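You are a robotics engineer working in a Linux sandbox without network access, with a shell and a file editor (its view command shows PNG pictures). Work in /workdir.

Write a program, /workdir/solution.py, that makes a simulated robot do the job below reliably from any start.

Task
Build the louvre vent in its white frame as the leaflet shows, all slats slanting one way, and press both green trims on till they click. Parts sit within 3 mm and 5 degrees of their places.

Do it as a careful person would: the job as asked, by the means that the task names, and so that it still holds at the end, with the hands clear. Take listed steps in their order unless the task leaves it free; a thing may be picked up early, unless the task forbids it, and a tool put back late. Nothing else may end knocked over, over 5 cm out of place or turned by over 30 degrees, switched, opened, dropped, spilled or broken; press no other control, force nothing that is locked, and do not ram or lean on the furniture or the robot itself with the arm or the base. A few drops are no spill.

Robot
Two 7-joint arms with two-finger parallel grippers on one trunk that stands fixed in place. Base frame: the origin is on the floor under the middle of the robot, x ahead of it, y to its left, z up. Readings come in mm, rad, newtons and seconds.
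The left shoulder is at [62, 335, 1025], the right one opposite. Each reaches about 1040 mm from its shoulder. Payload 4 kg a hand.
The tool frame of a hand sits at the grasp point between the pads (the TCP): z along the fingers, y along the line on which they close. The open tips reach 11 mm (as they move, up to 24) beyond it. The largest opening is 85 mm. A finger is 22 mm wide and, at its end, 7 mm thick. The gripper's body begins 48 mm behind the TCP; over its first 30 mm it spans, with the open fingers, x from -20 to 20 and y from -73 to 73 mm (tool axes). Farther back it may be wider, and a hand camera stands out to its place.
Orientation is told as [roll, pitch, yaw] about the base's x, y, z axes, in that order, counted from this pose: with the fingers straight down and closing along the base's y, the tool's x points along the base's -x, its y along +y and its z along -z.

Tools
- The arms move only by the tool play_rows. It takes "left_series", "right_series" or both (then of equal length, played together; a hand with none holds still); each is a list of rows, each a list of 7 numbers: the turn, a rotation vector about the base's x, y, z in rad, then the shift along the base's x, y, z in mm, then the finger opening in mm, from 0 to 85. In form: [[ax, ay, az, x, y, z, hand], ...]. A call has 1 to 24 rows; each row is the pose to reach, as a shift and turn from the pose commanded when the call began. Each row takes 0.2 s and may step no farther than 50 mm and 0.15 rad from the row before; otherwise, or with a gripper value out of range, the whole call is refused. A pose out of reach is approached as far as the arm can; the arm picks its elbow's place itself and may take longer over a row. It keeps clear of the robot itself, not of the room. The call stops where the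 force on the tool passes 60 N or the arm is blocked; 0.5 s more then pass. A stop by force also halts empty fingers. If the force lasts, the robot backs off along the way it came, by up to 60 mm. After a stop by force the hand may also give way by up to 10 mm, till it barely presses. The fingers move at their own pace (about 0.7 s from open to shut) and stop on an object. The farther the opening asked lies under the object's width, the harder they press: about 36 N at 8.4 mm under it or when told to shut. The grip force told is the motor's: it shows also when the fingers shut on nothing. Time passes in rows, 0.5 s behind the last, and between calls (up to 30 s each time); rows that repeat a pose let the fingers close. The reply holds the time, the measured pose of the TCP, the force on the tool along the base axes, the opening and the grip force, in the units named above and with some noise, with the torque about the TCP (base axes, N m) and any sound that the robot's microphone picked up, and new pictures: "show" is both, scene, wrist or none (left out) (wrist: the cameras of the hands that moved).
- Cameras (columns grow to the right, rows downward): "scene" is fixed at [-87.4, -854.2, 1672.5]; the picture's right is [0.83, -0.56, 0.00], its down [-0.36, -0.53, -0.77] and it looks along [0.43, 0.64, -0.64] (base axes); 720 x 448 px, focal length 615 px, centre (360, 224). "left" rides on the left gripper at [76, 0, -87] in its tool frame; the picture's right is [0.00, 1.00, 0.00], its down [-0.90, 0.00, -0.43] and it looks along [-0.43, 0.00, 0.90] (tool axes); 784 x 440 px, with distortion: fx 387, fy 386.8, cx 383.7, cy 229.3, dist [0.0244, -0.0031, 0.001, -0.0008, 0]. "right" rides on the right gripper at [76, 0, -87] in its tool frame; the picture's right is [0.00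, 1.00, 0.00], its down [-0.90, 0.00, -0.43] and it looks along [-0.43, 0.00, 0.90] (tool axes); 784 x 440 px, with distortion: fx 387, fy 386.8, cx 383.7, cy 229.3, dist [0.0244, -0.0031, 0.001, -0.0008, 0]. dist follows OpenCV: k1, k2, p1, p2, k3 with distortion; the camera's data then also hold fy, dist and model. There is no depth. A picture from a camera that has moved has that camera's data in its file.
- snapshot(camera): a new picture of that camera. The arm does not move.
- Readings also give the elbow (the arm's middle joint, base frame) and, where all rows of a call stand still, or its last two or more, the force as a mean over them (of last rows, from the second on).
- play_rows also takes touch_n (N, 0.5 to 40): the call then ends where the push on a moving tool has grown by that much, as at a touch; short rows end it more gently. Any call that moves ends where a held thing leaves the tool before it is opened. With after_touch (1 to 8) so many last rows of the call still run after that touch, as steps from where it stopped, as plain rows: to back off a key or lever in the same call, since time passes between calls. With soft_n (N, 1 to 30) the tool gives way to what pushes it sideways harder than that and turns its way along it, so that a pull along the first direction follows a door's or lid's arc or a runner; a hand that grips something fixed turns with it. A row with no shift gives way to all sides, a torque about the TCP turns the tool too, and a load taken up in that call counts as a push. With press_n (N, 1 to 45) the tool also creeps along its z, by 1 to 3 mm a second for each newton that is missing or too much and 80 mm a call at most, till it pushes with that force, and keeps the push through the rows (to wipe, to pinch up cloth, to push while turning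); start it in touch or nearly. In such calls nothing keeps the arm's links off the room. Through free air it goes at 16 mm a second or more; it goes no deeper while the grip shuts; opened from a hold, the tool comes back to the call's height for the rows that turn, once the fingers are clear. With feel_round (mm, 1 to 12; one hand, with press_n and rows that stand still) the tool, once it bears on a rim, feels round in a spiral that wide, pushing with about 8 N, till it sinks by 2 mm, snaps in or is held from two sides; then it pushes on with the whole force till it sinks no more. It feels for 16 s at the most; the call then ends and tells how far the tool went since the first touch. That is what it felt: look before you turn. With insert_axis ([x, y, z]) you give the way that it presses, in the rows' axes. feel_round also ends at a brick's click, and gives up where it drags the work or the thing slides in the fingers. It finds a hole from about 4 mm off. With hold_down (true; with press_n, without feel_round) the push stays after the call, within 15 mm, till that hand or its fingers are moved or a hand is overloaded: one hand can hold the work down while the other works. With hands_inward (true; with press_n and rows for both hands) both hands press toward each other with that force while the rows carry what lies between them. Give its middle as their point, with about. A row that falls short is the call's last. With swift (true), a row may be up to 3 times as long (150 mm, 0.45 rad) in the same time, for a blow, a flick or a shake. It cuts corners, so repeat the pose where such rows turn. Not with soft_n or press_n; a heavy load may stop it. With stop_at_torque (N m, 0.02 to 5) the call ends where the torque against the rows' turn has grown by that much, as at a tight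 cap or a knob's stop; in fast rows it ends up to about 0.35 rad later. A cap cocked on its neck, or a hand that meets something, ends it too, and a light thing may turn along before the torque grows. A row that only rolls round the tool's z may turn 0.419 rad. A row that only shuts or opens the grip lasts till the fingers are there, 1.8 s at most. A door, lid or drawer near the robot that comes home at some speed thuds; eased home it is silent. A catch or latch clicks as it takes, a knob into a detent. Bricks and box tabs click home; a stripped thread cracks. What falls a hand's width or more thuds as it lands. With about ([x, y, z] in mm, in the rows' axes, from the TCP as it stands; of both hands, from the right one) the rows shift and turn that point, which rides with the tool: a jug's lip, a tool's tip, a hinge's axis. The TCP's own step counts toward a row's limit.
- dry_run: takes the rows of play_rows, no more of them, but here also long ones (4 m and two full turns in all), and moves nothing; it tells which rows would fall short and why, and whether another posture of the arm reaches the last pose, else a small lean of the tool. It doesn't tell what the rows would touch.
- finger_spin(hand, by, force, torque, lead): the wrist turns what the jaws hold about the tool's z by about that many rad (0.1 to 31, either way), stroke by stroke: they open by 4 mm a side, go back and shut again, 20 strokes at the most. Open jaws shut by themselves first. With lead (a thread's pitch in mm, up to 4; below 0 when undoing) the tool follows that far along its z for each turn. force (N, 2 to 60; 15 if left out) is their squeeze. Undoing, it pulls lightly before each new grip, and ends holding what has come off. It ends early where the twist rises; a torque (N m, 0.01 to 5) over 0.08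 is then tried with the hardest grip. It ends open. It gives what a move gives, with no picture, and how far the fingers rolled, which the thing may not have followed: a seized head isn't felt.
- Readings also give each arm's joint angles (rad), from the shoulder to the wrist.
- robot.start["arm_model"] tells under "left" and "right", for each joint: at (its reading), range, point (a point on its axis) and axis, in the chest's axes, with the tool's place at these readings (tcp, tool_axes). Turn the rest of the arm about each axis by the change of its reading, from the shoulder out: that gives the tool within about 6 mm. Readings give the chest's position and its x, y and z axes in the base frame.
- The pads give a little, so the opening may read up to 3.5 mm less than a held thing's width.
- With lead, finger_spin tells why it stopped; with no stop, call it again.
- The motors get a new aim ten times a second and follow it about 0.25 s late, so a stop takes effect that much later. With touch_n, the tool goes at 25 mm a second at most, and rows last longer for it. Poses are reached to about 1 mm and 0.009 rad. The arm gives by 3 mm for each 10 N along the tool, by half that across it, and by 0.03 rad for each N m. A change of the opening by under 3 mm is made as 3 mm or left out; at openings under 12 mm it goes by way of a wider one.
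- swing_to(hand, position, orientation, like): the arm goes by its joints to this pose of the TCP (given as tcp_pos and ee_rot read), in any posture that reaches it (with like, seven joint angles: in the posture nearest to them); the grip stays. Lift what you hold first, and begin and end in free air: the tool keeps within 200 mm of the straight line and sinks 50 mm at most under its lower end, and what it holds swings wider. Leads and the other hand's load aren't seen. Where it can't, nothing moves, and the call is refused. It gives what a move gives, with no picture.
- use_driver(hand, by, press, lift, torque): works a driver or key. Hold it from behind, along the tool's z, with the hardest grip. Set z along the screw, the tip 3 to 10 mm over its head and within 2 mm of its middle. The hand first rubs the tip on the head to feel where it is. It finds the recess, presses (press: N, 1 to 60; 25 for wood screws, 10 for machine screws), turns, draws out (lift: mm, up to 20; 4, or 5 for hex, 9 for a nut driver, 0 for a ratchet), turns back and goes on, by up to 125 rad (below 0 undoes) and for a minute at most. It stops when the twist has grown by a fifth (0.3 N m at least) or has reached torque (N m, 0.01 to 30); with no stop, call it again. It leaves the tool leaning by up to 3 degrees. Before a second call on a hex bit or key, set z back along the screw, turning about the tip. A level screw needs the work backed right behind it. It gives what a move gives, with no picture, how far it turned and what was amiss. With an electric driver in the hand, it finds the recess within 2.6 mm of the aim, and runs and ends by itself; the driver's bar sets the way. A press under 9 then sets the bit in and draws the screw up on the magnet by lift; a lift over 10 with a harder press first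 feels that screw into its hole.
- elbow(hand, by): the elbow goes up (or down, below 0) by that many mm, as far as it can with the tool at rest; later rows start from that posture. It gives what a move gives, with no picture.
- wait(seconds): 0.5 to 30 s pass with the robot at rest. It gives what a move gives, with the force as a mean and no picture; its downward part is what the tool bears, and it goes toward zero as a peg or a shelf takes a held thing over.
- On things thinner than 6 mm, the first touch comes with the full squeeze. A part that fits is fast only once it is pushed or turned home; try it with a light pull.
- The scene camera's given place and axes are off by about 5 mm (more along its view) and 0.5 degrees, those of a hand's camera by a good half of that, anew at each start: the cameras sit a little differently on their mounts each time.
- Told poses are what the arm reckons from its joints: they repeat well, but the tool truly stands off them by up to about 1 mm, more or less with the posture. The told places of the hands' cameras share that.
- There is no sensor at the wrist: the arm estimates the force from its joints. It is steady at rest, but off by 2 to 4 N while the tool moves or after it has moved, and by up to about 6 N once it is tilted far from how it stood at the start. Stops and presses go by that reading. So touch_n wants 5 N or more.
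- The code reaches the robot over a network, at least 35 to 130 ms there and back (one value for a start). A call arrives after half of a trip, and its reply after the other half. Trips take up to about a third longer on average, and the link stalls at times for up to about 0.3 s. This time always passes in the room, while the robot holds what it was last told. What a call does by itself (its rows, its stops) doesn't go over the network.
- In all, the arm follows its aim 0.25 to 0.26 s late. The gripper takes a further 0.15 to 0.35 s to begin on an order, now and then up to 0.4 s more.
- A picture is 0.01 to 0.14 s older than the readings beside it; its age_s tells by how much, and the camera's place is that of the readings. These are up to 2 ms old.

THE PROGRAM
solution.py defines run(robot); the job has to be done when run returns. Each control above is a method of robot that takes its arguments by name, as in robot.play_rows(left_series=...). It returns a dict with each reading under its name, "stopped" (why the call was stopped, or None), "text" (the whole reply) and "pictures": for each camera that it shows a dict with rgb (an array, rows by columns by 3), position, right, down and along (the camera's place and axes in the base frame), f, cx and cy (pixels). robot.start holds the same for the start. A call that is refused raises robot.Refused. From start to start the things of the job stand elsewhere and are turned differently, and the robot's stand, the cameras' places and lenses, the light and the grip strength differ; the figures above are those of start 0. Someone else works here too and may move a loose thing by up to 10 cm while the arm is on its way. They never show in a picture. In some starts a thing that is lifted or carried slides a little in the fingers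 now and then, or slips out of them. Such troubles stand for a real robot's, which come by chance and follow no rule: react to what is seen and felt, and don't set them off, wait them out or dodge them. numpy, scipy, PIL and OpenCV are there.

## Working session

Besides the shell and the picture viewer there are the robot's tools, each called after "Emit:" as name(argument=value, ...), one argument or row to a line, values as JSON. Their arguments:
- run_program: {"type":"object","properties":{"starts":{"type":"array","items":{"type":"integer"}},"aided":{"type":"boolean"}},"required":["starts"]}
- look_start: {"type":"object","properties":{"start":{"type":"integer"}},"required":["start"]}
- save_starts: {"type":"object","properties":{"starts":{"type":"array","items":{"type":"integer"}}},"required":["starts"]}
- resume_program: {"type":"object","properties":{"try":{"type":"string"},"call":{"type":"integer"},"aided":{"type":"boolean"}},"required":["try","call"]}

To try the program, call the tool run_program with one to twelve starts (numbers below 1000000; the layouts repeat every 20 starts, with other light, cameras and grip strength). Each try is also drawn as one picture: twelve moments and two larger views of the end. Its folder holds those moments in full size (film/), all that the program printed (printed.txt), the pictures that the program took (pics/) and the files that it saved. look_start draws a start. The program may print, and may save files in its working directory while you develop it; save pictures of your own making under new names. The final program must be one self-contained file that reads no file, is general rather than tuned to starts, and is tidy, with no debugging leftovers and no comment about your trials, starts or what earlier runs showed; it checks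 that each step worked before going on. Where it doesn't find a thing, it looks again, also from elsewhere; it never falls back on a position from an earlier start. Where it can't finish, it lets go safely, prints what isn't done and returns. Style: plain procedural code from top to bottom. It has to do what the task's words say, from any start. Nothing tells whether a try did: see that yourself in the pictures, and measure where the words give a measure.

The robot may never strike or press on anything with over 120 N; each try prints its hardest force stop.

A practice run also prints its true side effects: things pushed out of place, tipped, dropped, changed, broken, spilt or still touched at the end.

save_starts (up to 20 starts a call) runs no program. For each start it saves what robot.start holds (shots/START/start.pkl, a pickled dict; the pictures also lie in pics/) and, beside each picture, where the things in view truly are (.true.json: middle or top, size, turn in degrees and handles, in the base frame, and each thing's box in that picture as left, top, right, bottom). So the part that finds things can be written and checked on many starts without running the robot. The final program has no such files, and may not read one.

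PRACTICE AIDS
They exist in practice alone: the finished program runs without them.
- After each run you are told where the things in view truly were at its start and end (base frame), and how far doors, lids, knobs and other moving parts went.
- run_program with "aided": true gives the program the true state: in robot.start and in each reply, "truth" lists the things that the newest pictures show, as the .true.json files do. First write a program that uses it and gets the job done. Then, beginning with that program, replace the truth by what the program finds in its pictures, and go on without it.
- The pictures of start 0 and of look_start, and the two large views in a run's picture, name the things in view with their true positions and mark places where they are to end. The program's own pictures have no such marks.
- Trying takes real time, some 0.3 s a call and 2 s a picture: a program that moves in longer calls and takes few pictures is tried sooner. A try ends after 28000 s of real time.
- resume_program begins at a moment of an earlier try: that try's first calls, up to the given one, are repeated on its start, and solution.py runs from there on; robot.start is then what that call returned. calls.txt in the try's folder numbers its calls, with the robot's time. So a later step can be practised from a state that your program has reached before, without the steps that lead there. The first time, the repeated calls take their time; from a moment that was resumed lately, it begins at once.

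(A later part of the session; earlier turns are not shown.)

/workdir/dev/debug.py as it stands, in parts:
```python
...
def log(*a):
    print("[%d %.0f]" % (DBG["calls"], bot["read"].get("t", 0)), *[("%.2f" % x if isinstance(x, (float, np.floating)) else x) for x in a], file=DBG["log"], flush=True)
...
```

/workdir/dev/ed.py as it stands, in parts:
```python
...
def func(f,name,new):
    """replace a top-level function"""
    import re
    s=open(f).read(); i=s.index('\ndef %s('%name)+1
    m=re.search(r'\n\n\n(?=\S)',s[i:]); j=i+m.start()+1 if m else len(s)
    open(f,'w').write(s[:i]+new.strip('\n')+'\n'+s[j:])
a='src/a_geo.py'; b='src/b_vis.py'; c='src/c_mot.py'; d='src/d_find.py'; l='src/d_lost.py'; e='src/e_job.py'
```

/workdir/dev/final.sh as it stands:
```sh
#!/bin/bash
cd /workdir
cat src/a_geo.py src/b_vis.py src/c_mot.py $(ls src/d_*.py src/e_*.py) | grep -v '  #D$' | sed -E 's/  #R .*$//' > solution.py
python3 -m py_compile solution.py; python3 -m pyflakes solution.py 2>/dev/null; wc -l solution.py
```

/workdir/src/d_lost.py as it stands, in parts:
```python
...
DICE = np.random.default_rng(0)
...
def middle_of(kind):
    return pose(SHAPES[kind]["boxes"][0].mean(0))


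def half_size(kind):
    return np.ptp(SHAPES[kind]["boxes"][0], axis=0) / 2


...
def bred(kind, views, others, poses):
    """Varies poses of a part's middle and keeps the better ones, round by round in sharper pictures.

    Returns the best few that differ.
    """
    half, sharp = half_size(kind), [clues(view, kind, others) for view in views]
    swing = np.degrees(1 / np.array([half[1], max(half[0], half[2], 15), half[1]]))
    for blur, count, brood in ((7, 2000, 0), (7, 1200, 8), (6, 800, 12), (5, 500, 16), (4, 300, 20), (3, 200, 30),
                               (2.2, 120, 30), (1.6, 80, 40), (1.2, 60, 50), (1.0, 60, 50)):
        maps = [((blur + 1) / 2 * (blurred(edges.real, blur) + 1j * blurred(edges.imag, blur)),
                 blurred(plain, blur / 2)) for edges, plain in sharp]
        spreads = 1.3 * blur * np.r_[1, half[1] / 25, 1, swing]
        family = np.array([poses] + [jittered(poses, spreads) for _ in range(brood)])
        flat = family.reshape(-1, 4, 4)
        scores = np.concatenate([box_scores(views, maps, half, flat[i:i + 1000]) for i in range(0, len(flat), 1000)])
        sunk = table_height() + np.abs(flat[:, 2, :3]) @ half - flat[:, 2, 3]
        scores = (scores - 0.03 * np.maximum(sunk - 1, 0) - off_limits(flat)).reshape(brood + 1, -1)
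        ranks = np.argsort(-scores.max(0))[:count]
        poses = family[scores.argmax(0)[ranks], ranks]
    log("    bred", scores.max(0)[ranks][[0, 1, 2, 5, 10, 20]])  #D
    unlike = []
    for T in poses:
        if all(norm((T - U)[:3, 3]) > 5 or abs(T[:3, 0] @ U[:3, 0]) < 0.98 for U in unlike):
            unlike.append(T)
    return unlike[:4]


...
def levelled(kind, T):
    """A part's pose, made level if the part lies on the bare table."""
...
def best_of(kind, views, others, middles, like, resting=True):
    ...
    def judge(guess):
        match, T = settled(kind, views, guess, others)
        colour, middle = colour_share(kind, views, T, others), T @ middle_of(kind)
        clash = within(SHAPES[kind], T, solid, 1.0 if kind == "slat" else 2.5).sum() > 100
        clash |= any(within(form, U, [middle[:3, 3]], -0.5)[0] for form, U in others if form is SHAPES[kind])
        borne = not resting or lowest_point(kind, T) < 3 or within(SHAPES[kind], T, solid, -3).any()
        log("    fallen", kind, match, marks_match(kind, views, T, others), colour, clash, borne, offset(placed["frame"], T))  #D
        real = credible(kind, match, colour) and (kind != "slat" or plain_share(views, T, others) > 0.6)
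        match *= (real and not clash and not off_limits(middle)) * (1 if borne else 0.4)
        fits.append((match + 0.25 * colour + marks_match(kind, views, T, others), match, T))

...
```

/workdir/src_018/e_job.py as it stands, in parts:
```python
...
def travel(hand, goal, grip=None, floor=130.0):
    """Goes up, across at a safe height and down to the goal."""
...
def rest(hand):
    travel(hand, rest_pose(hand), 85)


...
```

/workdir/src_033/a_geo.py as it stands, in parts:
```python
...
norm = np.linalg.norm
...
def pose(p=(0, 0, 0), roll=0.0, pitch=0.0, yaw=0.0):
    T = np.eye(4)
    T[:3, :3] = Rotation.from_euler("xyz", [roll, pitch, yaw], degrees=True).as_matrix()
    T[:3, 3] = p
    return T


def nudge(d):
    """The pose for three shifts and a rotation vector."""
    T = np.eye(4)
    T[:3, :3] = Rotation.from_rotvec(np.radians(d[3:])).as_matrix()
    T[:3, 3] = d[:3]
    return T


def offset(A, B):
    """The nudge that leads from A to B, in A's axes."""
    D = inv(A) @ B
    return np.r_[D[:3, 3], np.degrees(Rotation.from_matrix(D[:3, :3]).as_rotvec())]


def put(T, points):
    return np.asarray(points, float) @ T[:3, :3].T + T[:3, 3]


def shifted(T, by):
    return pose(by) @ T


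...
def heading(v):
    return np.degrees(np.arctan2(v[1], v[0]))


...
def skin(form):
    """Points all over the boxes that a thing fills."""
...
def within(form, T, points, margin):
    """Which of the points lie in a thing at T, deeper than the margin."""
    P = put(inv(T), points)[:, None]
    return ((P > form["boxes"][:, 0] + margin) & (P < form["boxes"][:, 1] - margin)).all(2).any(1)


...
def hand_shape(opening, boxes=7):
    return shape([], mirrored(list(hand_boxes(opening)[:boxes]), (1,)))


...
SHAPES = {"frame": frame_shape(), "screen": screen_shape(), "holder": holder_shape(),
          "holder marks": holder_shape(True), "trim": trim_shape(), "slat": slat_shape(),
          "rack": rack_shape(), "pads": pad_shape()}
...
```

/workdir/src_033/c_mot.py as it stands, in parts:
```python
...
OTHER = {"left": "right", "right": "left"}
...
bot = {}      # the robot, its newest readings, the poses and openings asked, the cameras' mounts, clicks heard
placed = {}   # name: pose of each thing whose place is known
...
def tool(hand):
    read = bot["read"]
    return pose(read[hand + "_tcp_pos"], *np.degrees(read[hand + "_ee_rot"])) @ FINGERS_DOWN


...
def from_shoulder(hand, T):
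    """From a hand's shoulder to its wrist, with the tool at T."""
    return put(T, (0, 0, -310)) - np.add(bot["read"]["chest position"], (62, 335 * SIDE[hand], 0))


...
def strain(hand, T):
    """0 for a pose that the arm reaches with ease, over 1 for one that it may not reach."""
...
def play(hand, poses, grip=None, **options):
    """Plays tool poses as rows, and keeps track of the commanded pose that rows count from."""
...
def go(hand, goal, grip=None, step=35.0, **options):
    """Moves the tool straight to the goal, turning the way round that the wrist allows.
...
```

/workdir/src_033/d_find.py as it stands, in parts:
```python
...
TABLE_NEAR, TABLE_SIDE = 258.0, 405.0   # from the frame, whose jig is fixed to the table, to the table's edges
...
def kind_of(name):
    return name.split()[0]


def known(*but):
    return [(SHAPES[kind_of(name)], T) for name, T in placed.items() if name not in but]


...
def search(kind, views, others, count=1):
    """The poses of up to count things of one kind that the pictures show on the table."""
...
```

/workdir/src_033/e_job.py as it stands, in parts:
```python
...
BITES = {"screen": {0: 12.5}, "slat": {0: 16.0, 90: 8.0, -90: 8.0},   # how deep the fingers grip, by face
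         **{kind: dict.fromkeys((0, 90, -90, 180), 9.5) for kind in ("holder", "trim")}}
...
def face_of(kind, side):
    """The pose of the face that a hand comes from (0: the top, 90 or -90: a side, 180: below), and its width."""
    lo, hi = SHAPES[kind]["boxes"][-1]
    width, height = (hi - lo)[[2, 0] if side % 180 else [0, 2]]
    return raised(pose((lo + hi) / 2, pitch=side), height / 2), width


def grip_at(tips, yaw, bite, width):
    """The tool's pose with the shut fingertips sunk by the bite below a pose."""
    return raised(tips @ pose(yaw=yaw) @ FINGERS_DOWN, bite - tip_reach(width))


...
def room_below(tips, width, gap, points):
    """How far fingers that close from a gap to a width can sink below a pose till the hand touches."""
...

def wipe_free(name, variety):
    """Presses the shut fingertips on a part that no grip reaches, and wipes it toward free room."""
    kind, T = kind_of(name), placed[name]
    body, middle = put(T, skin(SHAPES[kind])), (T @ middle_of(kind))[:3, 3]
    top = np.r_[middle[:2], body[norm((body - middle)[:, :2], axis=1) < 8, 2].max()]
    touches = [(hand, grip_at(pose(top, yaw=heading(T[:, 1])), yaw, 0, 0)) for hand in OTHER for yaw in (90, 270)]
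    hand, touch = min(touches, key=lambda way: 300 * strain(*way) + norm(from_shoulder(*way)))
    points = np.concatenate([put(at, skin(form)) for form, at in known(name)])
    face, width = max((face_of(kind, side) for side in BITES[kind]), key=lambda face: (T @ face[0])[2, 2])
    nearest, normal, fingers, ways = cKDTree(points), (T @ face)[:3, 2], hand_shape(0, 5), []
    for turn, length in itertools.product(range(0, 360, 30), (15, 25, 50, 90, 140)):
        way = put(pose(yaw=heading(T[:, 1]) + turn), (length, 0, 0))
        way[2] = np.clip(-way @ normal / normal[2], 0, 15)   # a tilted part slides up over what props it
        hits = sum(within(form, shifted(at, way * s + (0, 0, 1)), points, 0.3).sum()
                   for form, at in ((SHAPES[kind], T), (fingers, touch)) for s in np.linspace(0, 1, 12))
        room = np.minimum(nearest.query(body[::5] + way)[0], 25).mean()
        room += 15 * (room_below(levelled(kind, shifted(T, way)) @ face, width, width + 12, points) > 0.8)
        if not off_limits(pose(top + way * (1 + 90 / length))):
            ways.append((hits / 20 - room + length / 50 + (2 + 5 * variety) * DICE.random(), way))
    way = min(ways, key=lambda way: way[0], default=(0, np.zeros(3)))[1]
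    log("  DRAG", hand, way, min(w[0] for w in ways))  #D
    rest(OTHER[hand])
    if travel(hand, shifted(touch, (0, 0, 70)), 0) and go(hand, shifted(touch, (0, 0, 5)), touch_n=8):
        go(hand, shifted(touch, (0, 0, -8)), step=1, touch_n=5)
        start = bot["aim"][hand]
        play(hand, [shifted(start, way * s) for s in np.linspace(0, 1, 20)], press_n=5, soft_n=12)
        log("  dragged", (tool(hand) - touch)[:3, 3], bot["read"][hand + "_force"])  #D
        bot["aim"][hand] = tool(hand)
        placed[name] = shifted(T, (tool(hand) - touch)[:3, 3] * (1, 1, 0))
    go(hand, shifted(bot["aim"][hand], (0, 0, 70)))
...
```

View /workdir/m0.png

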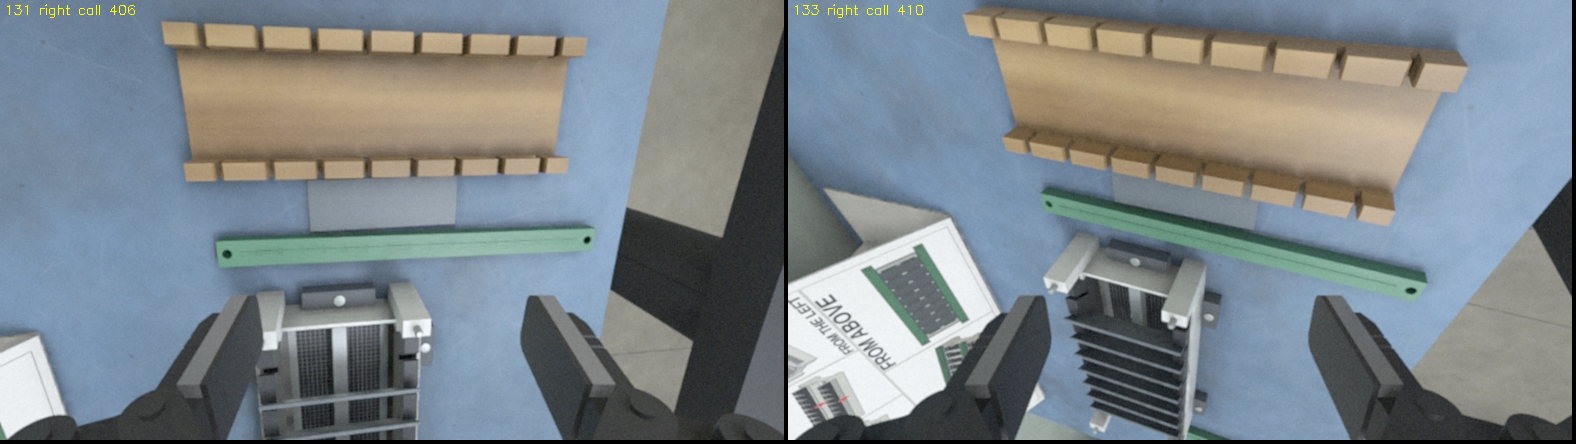

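```bash
cd /workdir && python3 - <<'E'
from dev.ed import *
func(l,'off_limits','''
def off_limits(points):
    """Whether points lie beyond the table's edges, or behind the frame where the leaflet's drawings are."""
    x, y = np.transpose(points[..., :2] - placed["frame"][:2, 3])
    return (x < -TABLE_NEAR) | (np.abs(y) > TABLE_SIDE) | ((x > 140) & (np.abs(y) < 280))
''')
sub(l,'off_limits(flat)','off_limits(flat[:, :3, 3])')
sub(l,'off_limits(middle)','off_limits(middle[:3, 3])')
func(e,'wipe_free','''
def way_to_wipe(name, touch, variety):
    """The shift that takes a part and the fingers on it past the other things to where it can be gripped."""
    kind, T = kind_of(name), placed[name]
    body = put(T, skin(SHAPES[kind]))[::5]
    points = np.concatenate([put(at, skin(form)) for form, at in known(name)])
    face, width = max((face_of(kind, side) for side in BITES[kind]), key=lambda face: (T @ face[0])[2, 2])
    grips = [face @ pose((0, share * min(half_size(kind)[1] - 12, 100), 0)) for share in (-0.85, 0, 0.85)]
    nearest, normal, fingers, ways = cKDTree(points), (T @ face)[:3, 2], hand_shape(0, 5), []
    points = points[norm(points - touch[:3, 3], axis=1) < 350]
    for turn, length in itertools.product(range(0, 360, 30), (15, 25, 50, 75, 100, 125, 150)):
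        way = put(pose(yaw=heading(T[:, 1]) + turn), (length, 0, 0))
        way[2] = np.clip(-way @ normal / normal[2], 0, 15)   # a tilted part slides up over what props it
        if (off_limits(body + way * (1 + 8 / length)) & ~off_limits(body)).any():
            continue
        hits = sum(within(form, shifted(at, way * s + (0, 0, 1)), points, 0.3).sum()
                   for form, at in ((SHAPES[kind], T), (fingers, touch)) for s in np.linspace(0, 1, 12))
        room, end = np.minimum(nearest.query(body + way)[0], 25).mean(), levelled(kind, shifted(T, way))
        free = [room_below(end @ grip, width, width + 12, points) > 0.8 for grip in grips]
        ways.append((hits / 20 - room - 15 * any(free) + length / 50 + (2 + variety) * DICE.random(), way))
    log("  DRAG", [(round(c, 1), np.rint(w).tolist()) for c, w in sorted(ways, key=lambda way: way[0])[:3]])  #D
    return min(ways, key=lambda way: way[0], default=(0, np.zeros(3)))[1]


def wipe_free(name, variety):
    """Presses the shut fingertips on a part that no grip reaches, and wipes it toward free room."""
    kind, T = kind_of(name), placed[name]
    body, middle = put(T, skin(SHAPES[kind])), (T @ middle_of(kind))[:3, 3]
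    top = np.r_[middle[:2], body[norm((body - middle)[:, :2], axis=1) < 8, 2].max()]
    touches = [(hand, grip_at(pose(top, yaw=heading(T[:, 1])), yaw, 0, 0)) for hand in OTHER for yaw in (90, 270)]
    hand, touch = min(touches, key=lambda way: 300 * strain(*way) + norm(from_shoulder(*way)))
    way = way_to_wipe(name, touch, variety)
    rest(OTHER[hand])
    if travel(hand, shifted(touch, (0, 0, 70)), 0) and go(hand, shifted(touch, (0, 0, 5)), touch_n=8):
        go(hand, shifted(touch, (0, 0, -8)), step=1, touch_n=5)
        start = bot["aim"][hand]
        play(hand, [shifted(start, way * s) for s in np.linspace(0, 1, 20)], press_n=5, soft_n=12)
        log("  dragged", (tool(hand) - touch)[:3, 3], bot["read"][hand + "_force"])  #D
        bot["aim"][hand] = tool(hand)
        placed[name] = shifted(T, (tool(hand) - touch)[:3, 3] * (1, 1, 0))
    go(hand, shifted(bot["aim"][hand], (0, 0, 70)))
''')
E
cat > dev/t_wipe.py <<'E'
import sys
sys.argv=['x']
from dev.off import *
import dev.off as off, glob, re
src=open('src/e_job.py').read()
i=src.index('def wipe_free'); j=src.index('    rest(OTHER[hand])',i)
exec(src[i:j],off.__dict__)
for f in sorted(glob.glob('runs/02[4-9]*/log.txt')+glob.glob('runs/03[0-4]*/log.txt')):
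    run=f.split('/')[1]; txt=open(f).read()
    m=re.search(r'\[(\d+) \d+\]   plan (\w+ loose \d) None\n\[\d+ \d+\]   DRAG (.*)',txt)
    if not m: continue
    views={L(g)['call']:int(g[-7:-4]) for g in glob.glob(f'runs/{run}/v*.pkl')}
    c=max(k for k in views if k<=int(m.group(1))); v=V(run,views[c]); placed.clear(); placed.update(v['placed']); bot['read']=v['read']
    p=re.findall(r'FOUND \w+ [\d.]+ \[(.*?)\]',txt[:m.start()])[-1]; name=m.group(2)
    placed[name]=levelled(kind_of(name),placed['frame']@nudge(np.array(p.split(),float)))
    print(run,name,np.rint(offset(placed['frame'],placed[name]@middle_of(kind_of(name)))[:3]),'was',m.group(3)); t=time.time()
    off.wipe_free(name,0); print('   %.0f s'%(time.time()-t))
E
python3 -m dev.t_wipe 2>&1 | sed 's/np.float64//g' | cut -c1-150
```

```text
024_start27 slat loose 0 [-38.  35.  21.] was left [-121.51  -69.54    0.  ] 27.61
  DRAG [((-6.5), [-107.0, 64.0, 0.0]), ((-5.2), [-109.0, -61.0, 0.0]), ((4.6), [150.0, -2.0, 0.0])]
   26 s
025_start40 slat loose 0 [  44. -298.   25.] was right [  22.24 -138.22    0.  ] -20.78
  DRAG [((-29.1), [-140.0, 53.0, 7.0]), ((-28.8), [-148.0, -24.0, 8.0]), ((-27.8), [-70.0, 27.0, 3.0])]
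   14 s
030_start54 slat loose 0 [  79. -297.   30.] was right [-24.95   1.6    0.  ] -12.46
  DRAG [((-33.4), [50.0, 0.0, 0.0]), ((-29.5), [-0.0, 15.0, 0.0]), ((-29.5), [-0.0, 25.0, 0.0])]
   13 s
031_start17 slat loose 0 [ -20. -304.    2.] was right [138.31 -21.71   0.  ] 44.97
  DRAG [((41.1), [148.0, -23.0, 0.0]), ((52.8), [123.0, -19.0, 0.0]), ((55.1), [-148.0, 23.0, 0.0])]
   17 s
031_start5 slat loose 0 [ 125. -291.    2.] was right [ 22.39 -11.13   0.  ] -38.65
  DRAG [((-33.1), [-9.0, 150.0, 0.0]), ((-11.0), [-8.0, 12.0, 0.0]), ((4.2), [-7.0, -13.0, 0.0])]
   7 s
032_start13 holder loose 1 [22.  0. 21.] was right [  0.03 -25.     0.  ] 53.80
  DRAG [((-26.8), [-25.0, -0.0, 10.0]), ((-23.5), [-15.0, -0.0, 6.0]), ((23.6), [15.0, 0.0, 0.0])]
   26 s
032_start9 slat loose 0 [  79. -296.   29.] was right [-2.89 24.83  0.  ] -18.50
  DRAG [((-30.7), [50.0, 87.0, 0.0]), ((-29.3), [50.0, 0.0, 0.0]), ((-28.4), [43.0, -25.0, 0.0])]
   13 s
033_start13 holder loose 1 [22.  0. 21.] was right [-25.    -0.04  10.35] -26.33
  DRAG [((-27.1), [-25.0, -0.0, 10.0]), ((-25.1), [-15.0, -0.0, 6.0]), ((23.4), [15.0, 0.0, 0.0])]
   24 s
034_start11 slat loose 0 [ -18. -230.    2.] was right [15.    0.19  0.  ] -10.82
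  DRAG [((-11.1), [-150.0, -2.0, 0.0]), ((-10.4), [-125.0, -2.0, 0.0]), ((-10.3), [75.0, 1.0, 0.0])]
   23 s
034_start13 slat loose 0 [ -58. -192.    9.] was right [ 43.4  -24.83  10.95] -21.88
  DRAG [((-23.5), [0.0, -25.0, 11.0]), ((-22.9), [43.0, -25.0, 11.0]), ((-22.6), [8.0, -13.0, 6.0])]
   27 s
034_start16 slat loose 0 [-30. -47.  21.] was right [-78.13  44.67   0.  ] -18.48
  DRAG [((-21.6), [-150.0, -1.0, 0.0]), ((10.6), [8.0, -13.0, 0.0]), ((11.3), [7.0, 13.0, 0.0])]
   31 s
```

```bash
cd /workdir && python3 - <<'E'
from dev.ed import *
func(l,'off_limits','''
def off_limits(points, depth=140):
    """Whether points lie beyond the table's edges, or deep behind the frame where the leaflet stands."""
    x, y = np.transpose(points[..., :2] - placed["frame"][:2, 3])
    return (x < -TABLE_NEAR) | (np.abs(y) > TABLE_SIDE) | ((x > depth) & (np.abs(y) < 280))
''')
sub(e,'off_limits(body + way * (1 + 8 / length))','off_limits(body + way * (1 + 8 / length), 175)')
sub(e,'(-0.85, 0, 0.85)','(-0.9, 0, 0.9)')
E
for r in 030_start54 032_start9; do n=$(grep -n "DRAG" runs/$r/log.txt | head -1 | cut -d: -f1); sed -n "1,$((n+60))p" runs/$r/log.txt | grep -v "anchor\|refine\|bred\|fallen\|held slat" | grep -B12 -A8 "DRAG" | cut -c1-130; echo; done
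```

```text
[273 587]   still there 0.87 0.97 [ 0.04 -0.1   0.16 -0.04  0.04  0.05]
[274 588]   gap 2.90 33.10 [0.2, 2.6, -0.1]
[274 588]   way out [  0   5 512 663  22  25]
[280 602]   slid [ 1.56 -0.92  1.39  0.02  0.48  0.15]
[281 605]   before [-0.85 -0.52 30.43  0.16  0.15 -0.03] [1.7, 0.1, 0.3]
[282 607]   after [-0.18 -0.15  0.96  0.16  0.15 -0.03] [0.3, -2.8, 4.8]
[283 608]   seated slat 0.94 [-0.03 -0.11  0.79  0.08 -0.05  0.  ] [0.94 0.94] 0.00
[286 612]   seated slat 0.86 [-0.02 -0.2   0.33  0.02 -0.04  0.01] [0.86 0.86] 0.00
[286 612] cpu 119.70 real 708.98
[286 612] STEP slat 8
[286 612]   plan slat loose 0 None
[286 612]   plan slat loose 0 None
[286 612]   DRAG right [-24.95   1.6    0.  ] -12.46
[292 652]    reply play_rows ["stopped in row 11 (right hand): TOUCH"]
[293 657]   dragged [-22.92   1.78  -0.02] [2.8, -0.5, 5.4]
[303 671]   FOUND slat 0.81 [ -30.68 -246.18   -1.16  -64.23   67.89   67.16] up [-1.   -0.02  0.06]
[303 671]   plan slat loose 0 None
[303 671]   plan slat loose 0 None
[303 671]   DRAG right [24.93 -1.82  0.  ] -12.20
[307 709]    reply play_rows ["stopped in row 7 (right hand): TOUCH"]
[308 713]   dragged [23.91 -1.47  0.89] [-1.6, 2.5, 6.6]

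[323 735]   slid [-0.48 -0.51  1.21 -0.06  0.57 -0.12]
[324 739]   before [-0.05 -0.02 30.59  0.13 -0.16  0.27] [1.2, 1.4, -0.3]
[325 741]    reply play_rows ["stopped in row 9 (right hand): TOUCH"]
[325 741]   after [ 0.54  0.01  1.58  0.26 -0.28  0.05] [1.9, 0.8, 2.8]
[326 742]   seated slat 0.97 [-0.03  0.01  0.93 -0.03 -0.06 -0.  ] [0.97 0.97] 0.00
[329 746]   seated slat 0.84 [-0.03 -0.07  0.24  0.01 -0.06  0.  ] [0.84 0.84] 0.00
[329 746] cpu 172.31 real 1083.65
[329 746] STEP slat 8
[329 746]   plan slat loose 0 None
[329 746]   plan slat loose 0 None
[329 746]   plan slat loose 0 None
[329 746]   plan slat loose 0 None
[329 746]   DRAG right [-2.89 24.83  0.  ] -18.50
[335 790]    reply play_rows ["stopped in row 9 (right hand): TOUCH"]
[336 794]   dragged [-2.48 24.69  0.51] [1.0, -0.6, 3.2]
[346 811]   FOUND slat 0.86 [-196.72 -280.63    0.63    5.09  -89.75    5.36] up [ 1. -0.  0.]
[346 811]   plan slat loose 0 8.79 left side 90 [40.42  0.    0.   12.    3.    3.   96.69]
[346 811]   plan slat loose 0 22.11 left side -90 [ -8.08 -10.     0.     6.     1.11   1.11  96.69]
[346 811]   plan slat loose 0 8.79 left side 90 [40.42  0.    0.   12.    3.    3.   96.69]
[346 811]   plan slat loose 0 8.79 left side 90 [40.42  0.    0.   12.    3.    3.   96.69]
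[347 831]   UNTWIST right [-2.529, -0.618, -1.911, 1.384, -0.576, 1.539, -0.997]
```

```bash
cd /workdir && python3 - <<'E'
import sys
sys.argv=['x']
from dev.off import *
for run,c in (('034_start11',382),('030_start54',303)):
    views={L(f)['call']:int(f[-7:-4]) for f in glob.glob(f'runs/{run}/v*.pkl')}
    print(run,views[c])
E
python3 -m dev.res2 034_start2 95 slat -3 -66 90 8
```

```text
034_start11 126
030_start54 98
call 302 ['frame', 'rack', 'screen', 'holder far', 'holder near', 'slat 1', 'slat 2', 'slat 3', 'slat 4']
```

Emit:
resume_program(
  try="runs/034_start2",
  call=302,
)

```text
start 2: the program ran to its end; ended at 992 s after 107 calls; force stops 0; side effects: none; picture: runs/035_start2/film.png
truly, at the start (base frame, mm): insect screen middle [531.0, 285.0, 749.0], turned -3.0 degrees; slat holder middle [436.0, -53.0, 762.0], turned -82.0 degrees; slat holder middle [374.0, -37.0, 762.0], turned -93.0 degrees; louvre slat middle [399.0, -332.0, 769.0], turned 0.0 degrees; louvre slat middle [433.0, -332.0, 769.0], turned 0.0 degrees; louvre slat middle [467.0, -332.0, 769.0], turned 0.0 degrees; louvre slat middle [501.0, -332.0, 769.0], turned 0.0 degrees; louvre slat middle [535.0, -332.0, 769.0], turned 0.0 degrees; louvre slat middle [569.0, -332.0, 769.0], turned 0.0 degrees; louvre slat middle [603.0, -332.0, 769.0], turned 0.0 degrees; louvre slat middle [637.0, -332.0, 769.0], turned 0.0 degrees; cover trim middle [550.0, 167.0, 746.0], turned 1.0 degrees; cover trim middle [491.0, -229.0, 746.0], turned 3.0 degrees; louvre frame middle [558.0, -30.0, 775.0], turned -90.0 degrees
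truly, at the end (base frame, mm): insect screen middle [559.0, -29.0, 752.0], turned -90.0 degrees; slat holder middle [614.0, -28.0, 765.0], turned -90.0 degrees; slat holder middle [503.0, -28.0, 765.0], turned -90.0 degrees; louvre slat middle [559.0, 83.0, 782.0], turned 90.0 degrees; louvre slat middle [559.0, 51.0, 782.0], turned 90.0 degrees; louvre slat middle [559.0, 19.0, 782.0], turned 90.0 degrees; louvre slat middle [559.0, -13.0, 782.0], turned -90.0 degrees; louvre slat middle [560.0, -45.0, 782.0], turned -90.0 degrees; louvre slat middle [571.0, -332.0, 769.0], turned 0.0 degrees; louvre slat middle [603.0, -332.0, 769.0], turned 0.0 degrees; louvre slat middle [637.0, -332.0, 769.0], turned 0.0 degrees; cover trim middle [490.0, -199.0, 746.0], turned -2.0 degrees; louvre frame middle [558.0, -29.0, 775.0], turned -90.0 degrees
The vent is built.
```

```bash
cd /workdir && dev/ev 035_start2 | grep -v CLOSE | cut -c1-120; python3 -m dev.res2 034_start11 126 slat -7 -229 90 11
```

```text
== 035_start2 The vent is built. 
[310 703] not found slat 0.51 [ -26.67 -130.5 43.35 16.53 83.11 14.01] up [-0.94 0.34 0.1 ]
[318 735] MOVED trim loose 1 0.70 [-30.76 0.21 0.27 -0.13 0.96 -5. ]
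[318 735] FOUND slat 0.77 [ -26.72 -184.79 22.32 16.05 80.6 14.42] up [-0.93 0.34 0.14]
[318 735] plan slat loose 0 12.19 right side -90 [-24.25 0. 0. 12. 10.69 8. 88.85]
[318 735] plan slat loose 0 12.19 right side 90 [-24.25 0. 0. 12. 10.69 8. 88.85]
[318 735] plan slat loose 0 12.19 right side -90 [-24.25 0. 0. 12. 10.69 8. 88.85]
[318 735] plan slat loose 0 12.19 right side -90 [-24.25 0. 0. 12. 10.69 8. 88.85]
[319 767] UNTWIST right [0.641, 0.511, 1.086, 1.445, -0.452, 1.449, -1.126]
[340 798] FOUND slat 0.81 [ -27.2 -183.05 22. 3.96 85.25 27.1 ] up [-0.94 0.33 0.1 ]
[340 798] plan slat loose 0 12.19 right side -90 [-32.33 0. 0. 12. 8.32 6.82 104.94]
[340 798] plan slat loose 0 12.19 right side 90 [-32.33 0. 0. 12. 8.32 6.82 104.94]
[340 798] plan slat loose 0 12.19 right side -90 [-32.33 0. 0. 12. 8.32 6.82 104.94]
[340 798] plan slat loose 0 12.19 right side -90 [-32.33 0. 0. 12. 8.32 6.82 104.94]
[350 844] lay down [-144. -0. 1.5 -127.28 0. 127.28]
[366 878] FOUND slat 0.81 [-187.63 1.3 0.9 0.25 89.37 -0.84] up [-1. -0.01 0.01]
[366 878] plan slat loose 0 13.31 right side -90 [-32.33 0. 0. 12. 3. 3. 269.23]
[366 878] plan slat loose 0 8.33 left side 90 [32.33 0. 0. 12. 3. 3. 89.23]
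[366 878] plan slat loose 0 8.33 left side 90 [32.33 0. 0. 12. 3. 3. 89.23]
[366 878] plan slat loose 0 8.62 left side 90 [40.42 0. 0. 12. 3. 3. 89.23]
[386 942] in giver 0.81 [ 0.25 0.35 0.54 -0.12 0.11 0.13]
call 382 ['frame', 'rack', 'screen', 'holder far', 'holder near', 'slat 1', 'slat 2', 'slat 3', 'slat 4', 'slat 5', 'slat 6', 'slat 7']
```

Emit:
resume_program(
  try="runs/034_start11",
  call=382,
)

```text
start 11: the program ran to its end; ended at 1194 s after 92 calls; force stops 0; side effects: none; picture: runs/036_start11/film.png
truly, at the start (base frame, mm): insect screen middle [498.0, 333.0, 749.0], turned -8.0 degrees; slat holder middle [405.0, 41.0, 762.0], turned -97.0 degrees; slat holder middle [484.0, 28.0, 762.0], turned -82.0 degrees; louvre slat middle [449.0, -282.0, 769.0], turned 0.0 degrees; louvre slat middle [483.0, -282.0, 769.0], turned 0.0 degrees; louvre slat middle [517.0, -282.0, 769.0], turned 0.0 degrees; louvre slat middle [551.0, -282.0, 769.0], turned 0.0 degrees; louvre slat middle [585.0, -282.0, 769.0], turned 0.0 degrees; louvre slat middle [619.0, -282.0, 769.0], turned 0.0 degrees; louvre slat middle [653.0, -282.0, 769.0], turned 0.0 degrees; louvre slat middle [687.0, -282.0, 769.0], turned 0.0 degrees; cover trim middle [541.0, 225.0, 746.0], turned -1.0 degrees; cover trim middle [541.0, -170.0, 746.0], turned -1.0 degrees; louvre frame middle [608.0, 20.0, 775.0], turned -90.0 degrees
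truly, at the end (base frame, mm): insect screen middle [609.0, 19.0, 752.0], turned 90.0 degrees; slat holder middle [554.0, 20.0, 765.0], turned -90.0 degrees; slat holder middle [665.0, 21.0, 765.0], turned -90.0 degrees; louvre slat middle [609.0, 132.0, 782.0], turned 90.0 degrees; louvre slat middle [610.0, 100.0, 782.0], turned 90.0 degrees; louvre slat middle [610.0, 68.0, 782.0], turned 90.0 degrees; louvre slat middle [610.0, 36.0, 782.0], turned 90.0 degrees; louvre slat middle [609.0, -92.0, 782.0], turned 90.0 degrees; louvre slat middle [609.0, 4.0, 782.0], turned 90.0 degrees; louvre slat middle [609.0, -28.0, 782.0], turned 90.0 degrees; louvre slat middle [609.0, -60.0, 782.0], turned 90.0 degrees; cover trim middle [541.0, 225.0, 746.0], turned -1.0 degrees; cover trim middle [541.0, -173.0, 746.0], turned 0.0 degrees
The vent is built.
```

```bash
cd /workdir && dev/ev 036_start11 | grep "DRAG\|FOUND\|lay" | cut -c1-120; python3 - <<'E'
import glob,re
n=0
for f in sorted(glob.glob('runs/0[123]*/log.txt')):
    txt=open(f).read()
    if 'DROP PLAN' in txt or 'INJECTED' in txt or not txt.startswith('[0') and 'mount' not in txt: continue
    if 'mount' not in txt: continue
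    n+=1
    for m in re.finditer(r'LOST (\w+) \[(.*?)\]',txt):
        nx=re.search(r'FOUND \w+ ([\d.]+) \[(.*?)\]',txt[m.end():])
        print(f.split('/')[1],m.group(1),[round(float(x)) for x in m.group(2).split()],'->',[round(float(x)) for x in nx.group(2).split()][:3] if nx else None)
print(n)
E
```

```text
[390 935] FOUND slat 0.85 [ -6.76 -207.6 2.31 73.08 74.14 -65.89] up [-0.99 -0. -0.1 ]
[390 935] DRAG [((-28.1), [100.0, 1.0, 0.0]), (np.float64(-12.2), [75.0, 1.0, 0.0]), (np.float64(-11.2), [-150.0, -2.0, 
[405 992] FOUND slat 0.77 [ 91.8 -205.75 1.62 67.74 69.71 -69.38] up [-1. -0.01 0.01]
[416 1045] lay down [-144. -60. 1.5 -127.28 0. 127.28]
[430 1070] FOUND slat 0.70 [-186.76 -59.79 1.57 0.33 89.95 -0.91] up [-1. -0.01 0. ]
020_start2 slat [-124, -302, 92, 0, 0, 0] -> [-125, -296, 8]
020_start2 slat [-55, -302, 81, 0, 0, 0] -> [-57, -301, 8]
024_start20 slat [-22, -303, 88, 0, 0, 0] -> [-23, -295, 9]
024_start26 holder [-220, -21, 87, 0, 0, -6] -> [-32, -8, -1]
024_start27 slat [-158, -302, 88, 0, 0, 0] -> [-159, -297, 2]
024_start29 slat [79, -301, 93, 0, 0, 29] -> [79, -301, 24]
024_start31 holder [-203, 21, 88, 0, 0, -6] -> [-209, 22, 0]
024_start31 slat [-57, -302, 87, 0, 0, 0] -> [-58, -302, 8]
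025_start35 trim [-21, -195, 74, 0, 0, -90] -> [-20, -196, 0]
025_start35 trim [-24, 205, 91, 0, 0, -90] -> [-25, 179, 1]
025_start35 trim [-24, 179, 77, -1, -1, -89] -> [-27, 178, 1]
025_start35 trim [-27, 178, 61, -1, -1, -90] -> [-27, 177, 1]
025_start36 slat [80, -301, 92, 1, -6, 22] -> [79, -302, 24]
025_start40 slat [46, -301, 93, 0, 0, 39] -> [65, -294, 24]
025_start41 holder [-125, -4, 56, 0, 0, -1] -> [-123, -4, 0]
025_start41 holder [-211, -10, 10, 0, 0, -168] -> [-213, -10, 0]
025_start41 holder [-137, -11, 10, 0, 0, -168] -> [-178, -10, 0]
030_start50 slat [-125, -301, 92, 0, 0, 0] -> [-125, -305, 8]
030_start50 slat [11, -301, 93, 0, 0, 0] -> [11, -303, 8]
030_start53 trim [29, 108, 92, 0, 0, 129] -> [24, 136, 68]
030_start54 slat [16, -157, 91, 17, -17, 89] -> [-3, -206, 0]
030_start54 slat [81, -302, 85, 0, 0, 0] -> [79, -297, 9]
030_start54 slat [-110, -143, 116, 47, -56, 71] -> [-126, -211, 6]
030_start54 trim [19, -195, 47, 0, 0, 72] -> [19, -195, 0]
030_start54 trim [20, -195, 87, 1, 0, 73] -> [18, -197, 0]
030_start56 trim [-50, 210, 78, 0, 0, -88] -> [-50, 212, 0]
65
```

```bash
cd /workdir && rm -rf src_036 && cp -r src src_036 && dev/final.sh && awk 'length>120 {print FNR": "length}' solution.py; grep -n " log(\|note(\|#D\|#R\|dbg\|open(" solution.py; cp solution.py final_036.py
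```

```text
1623 solution.py
```

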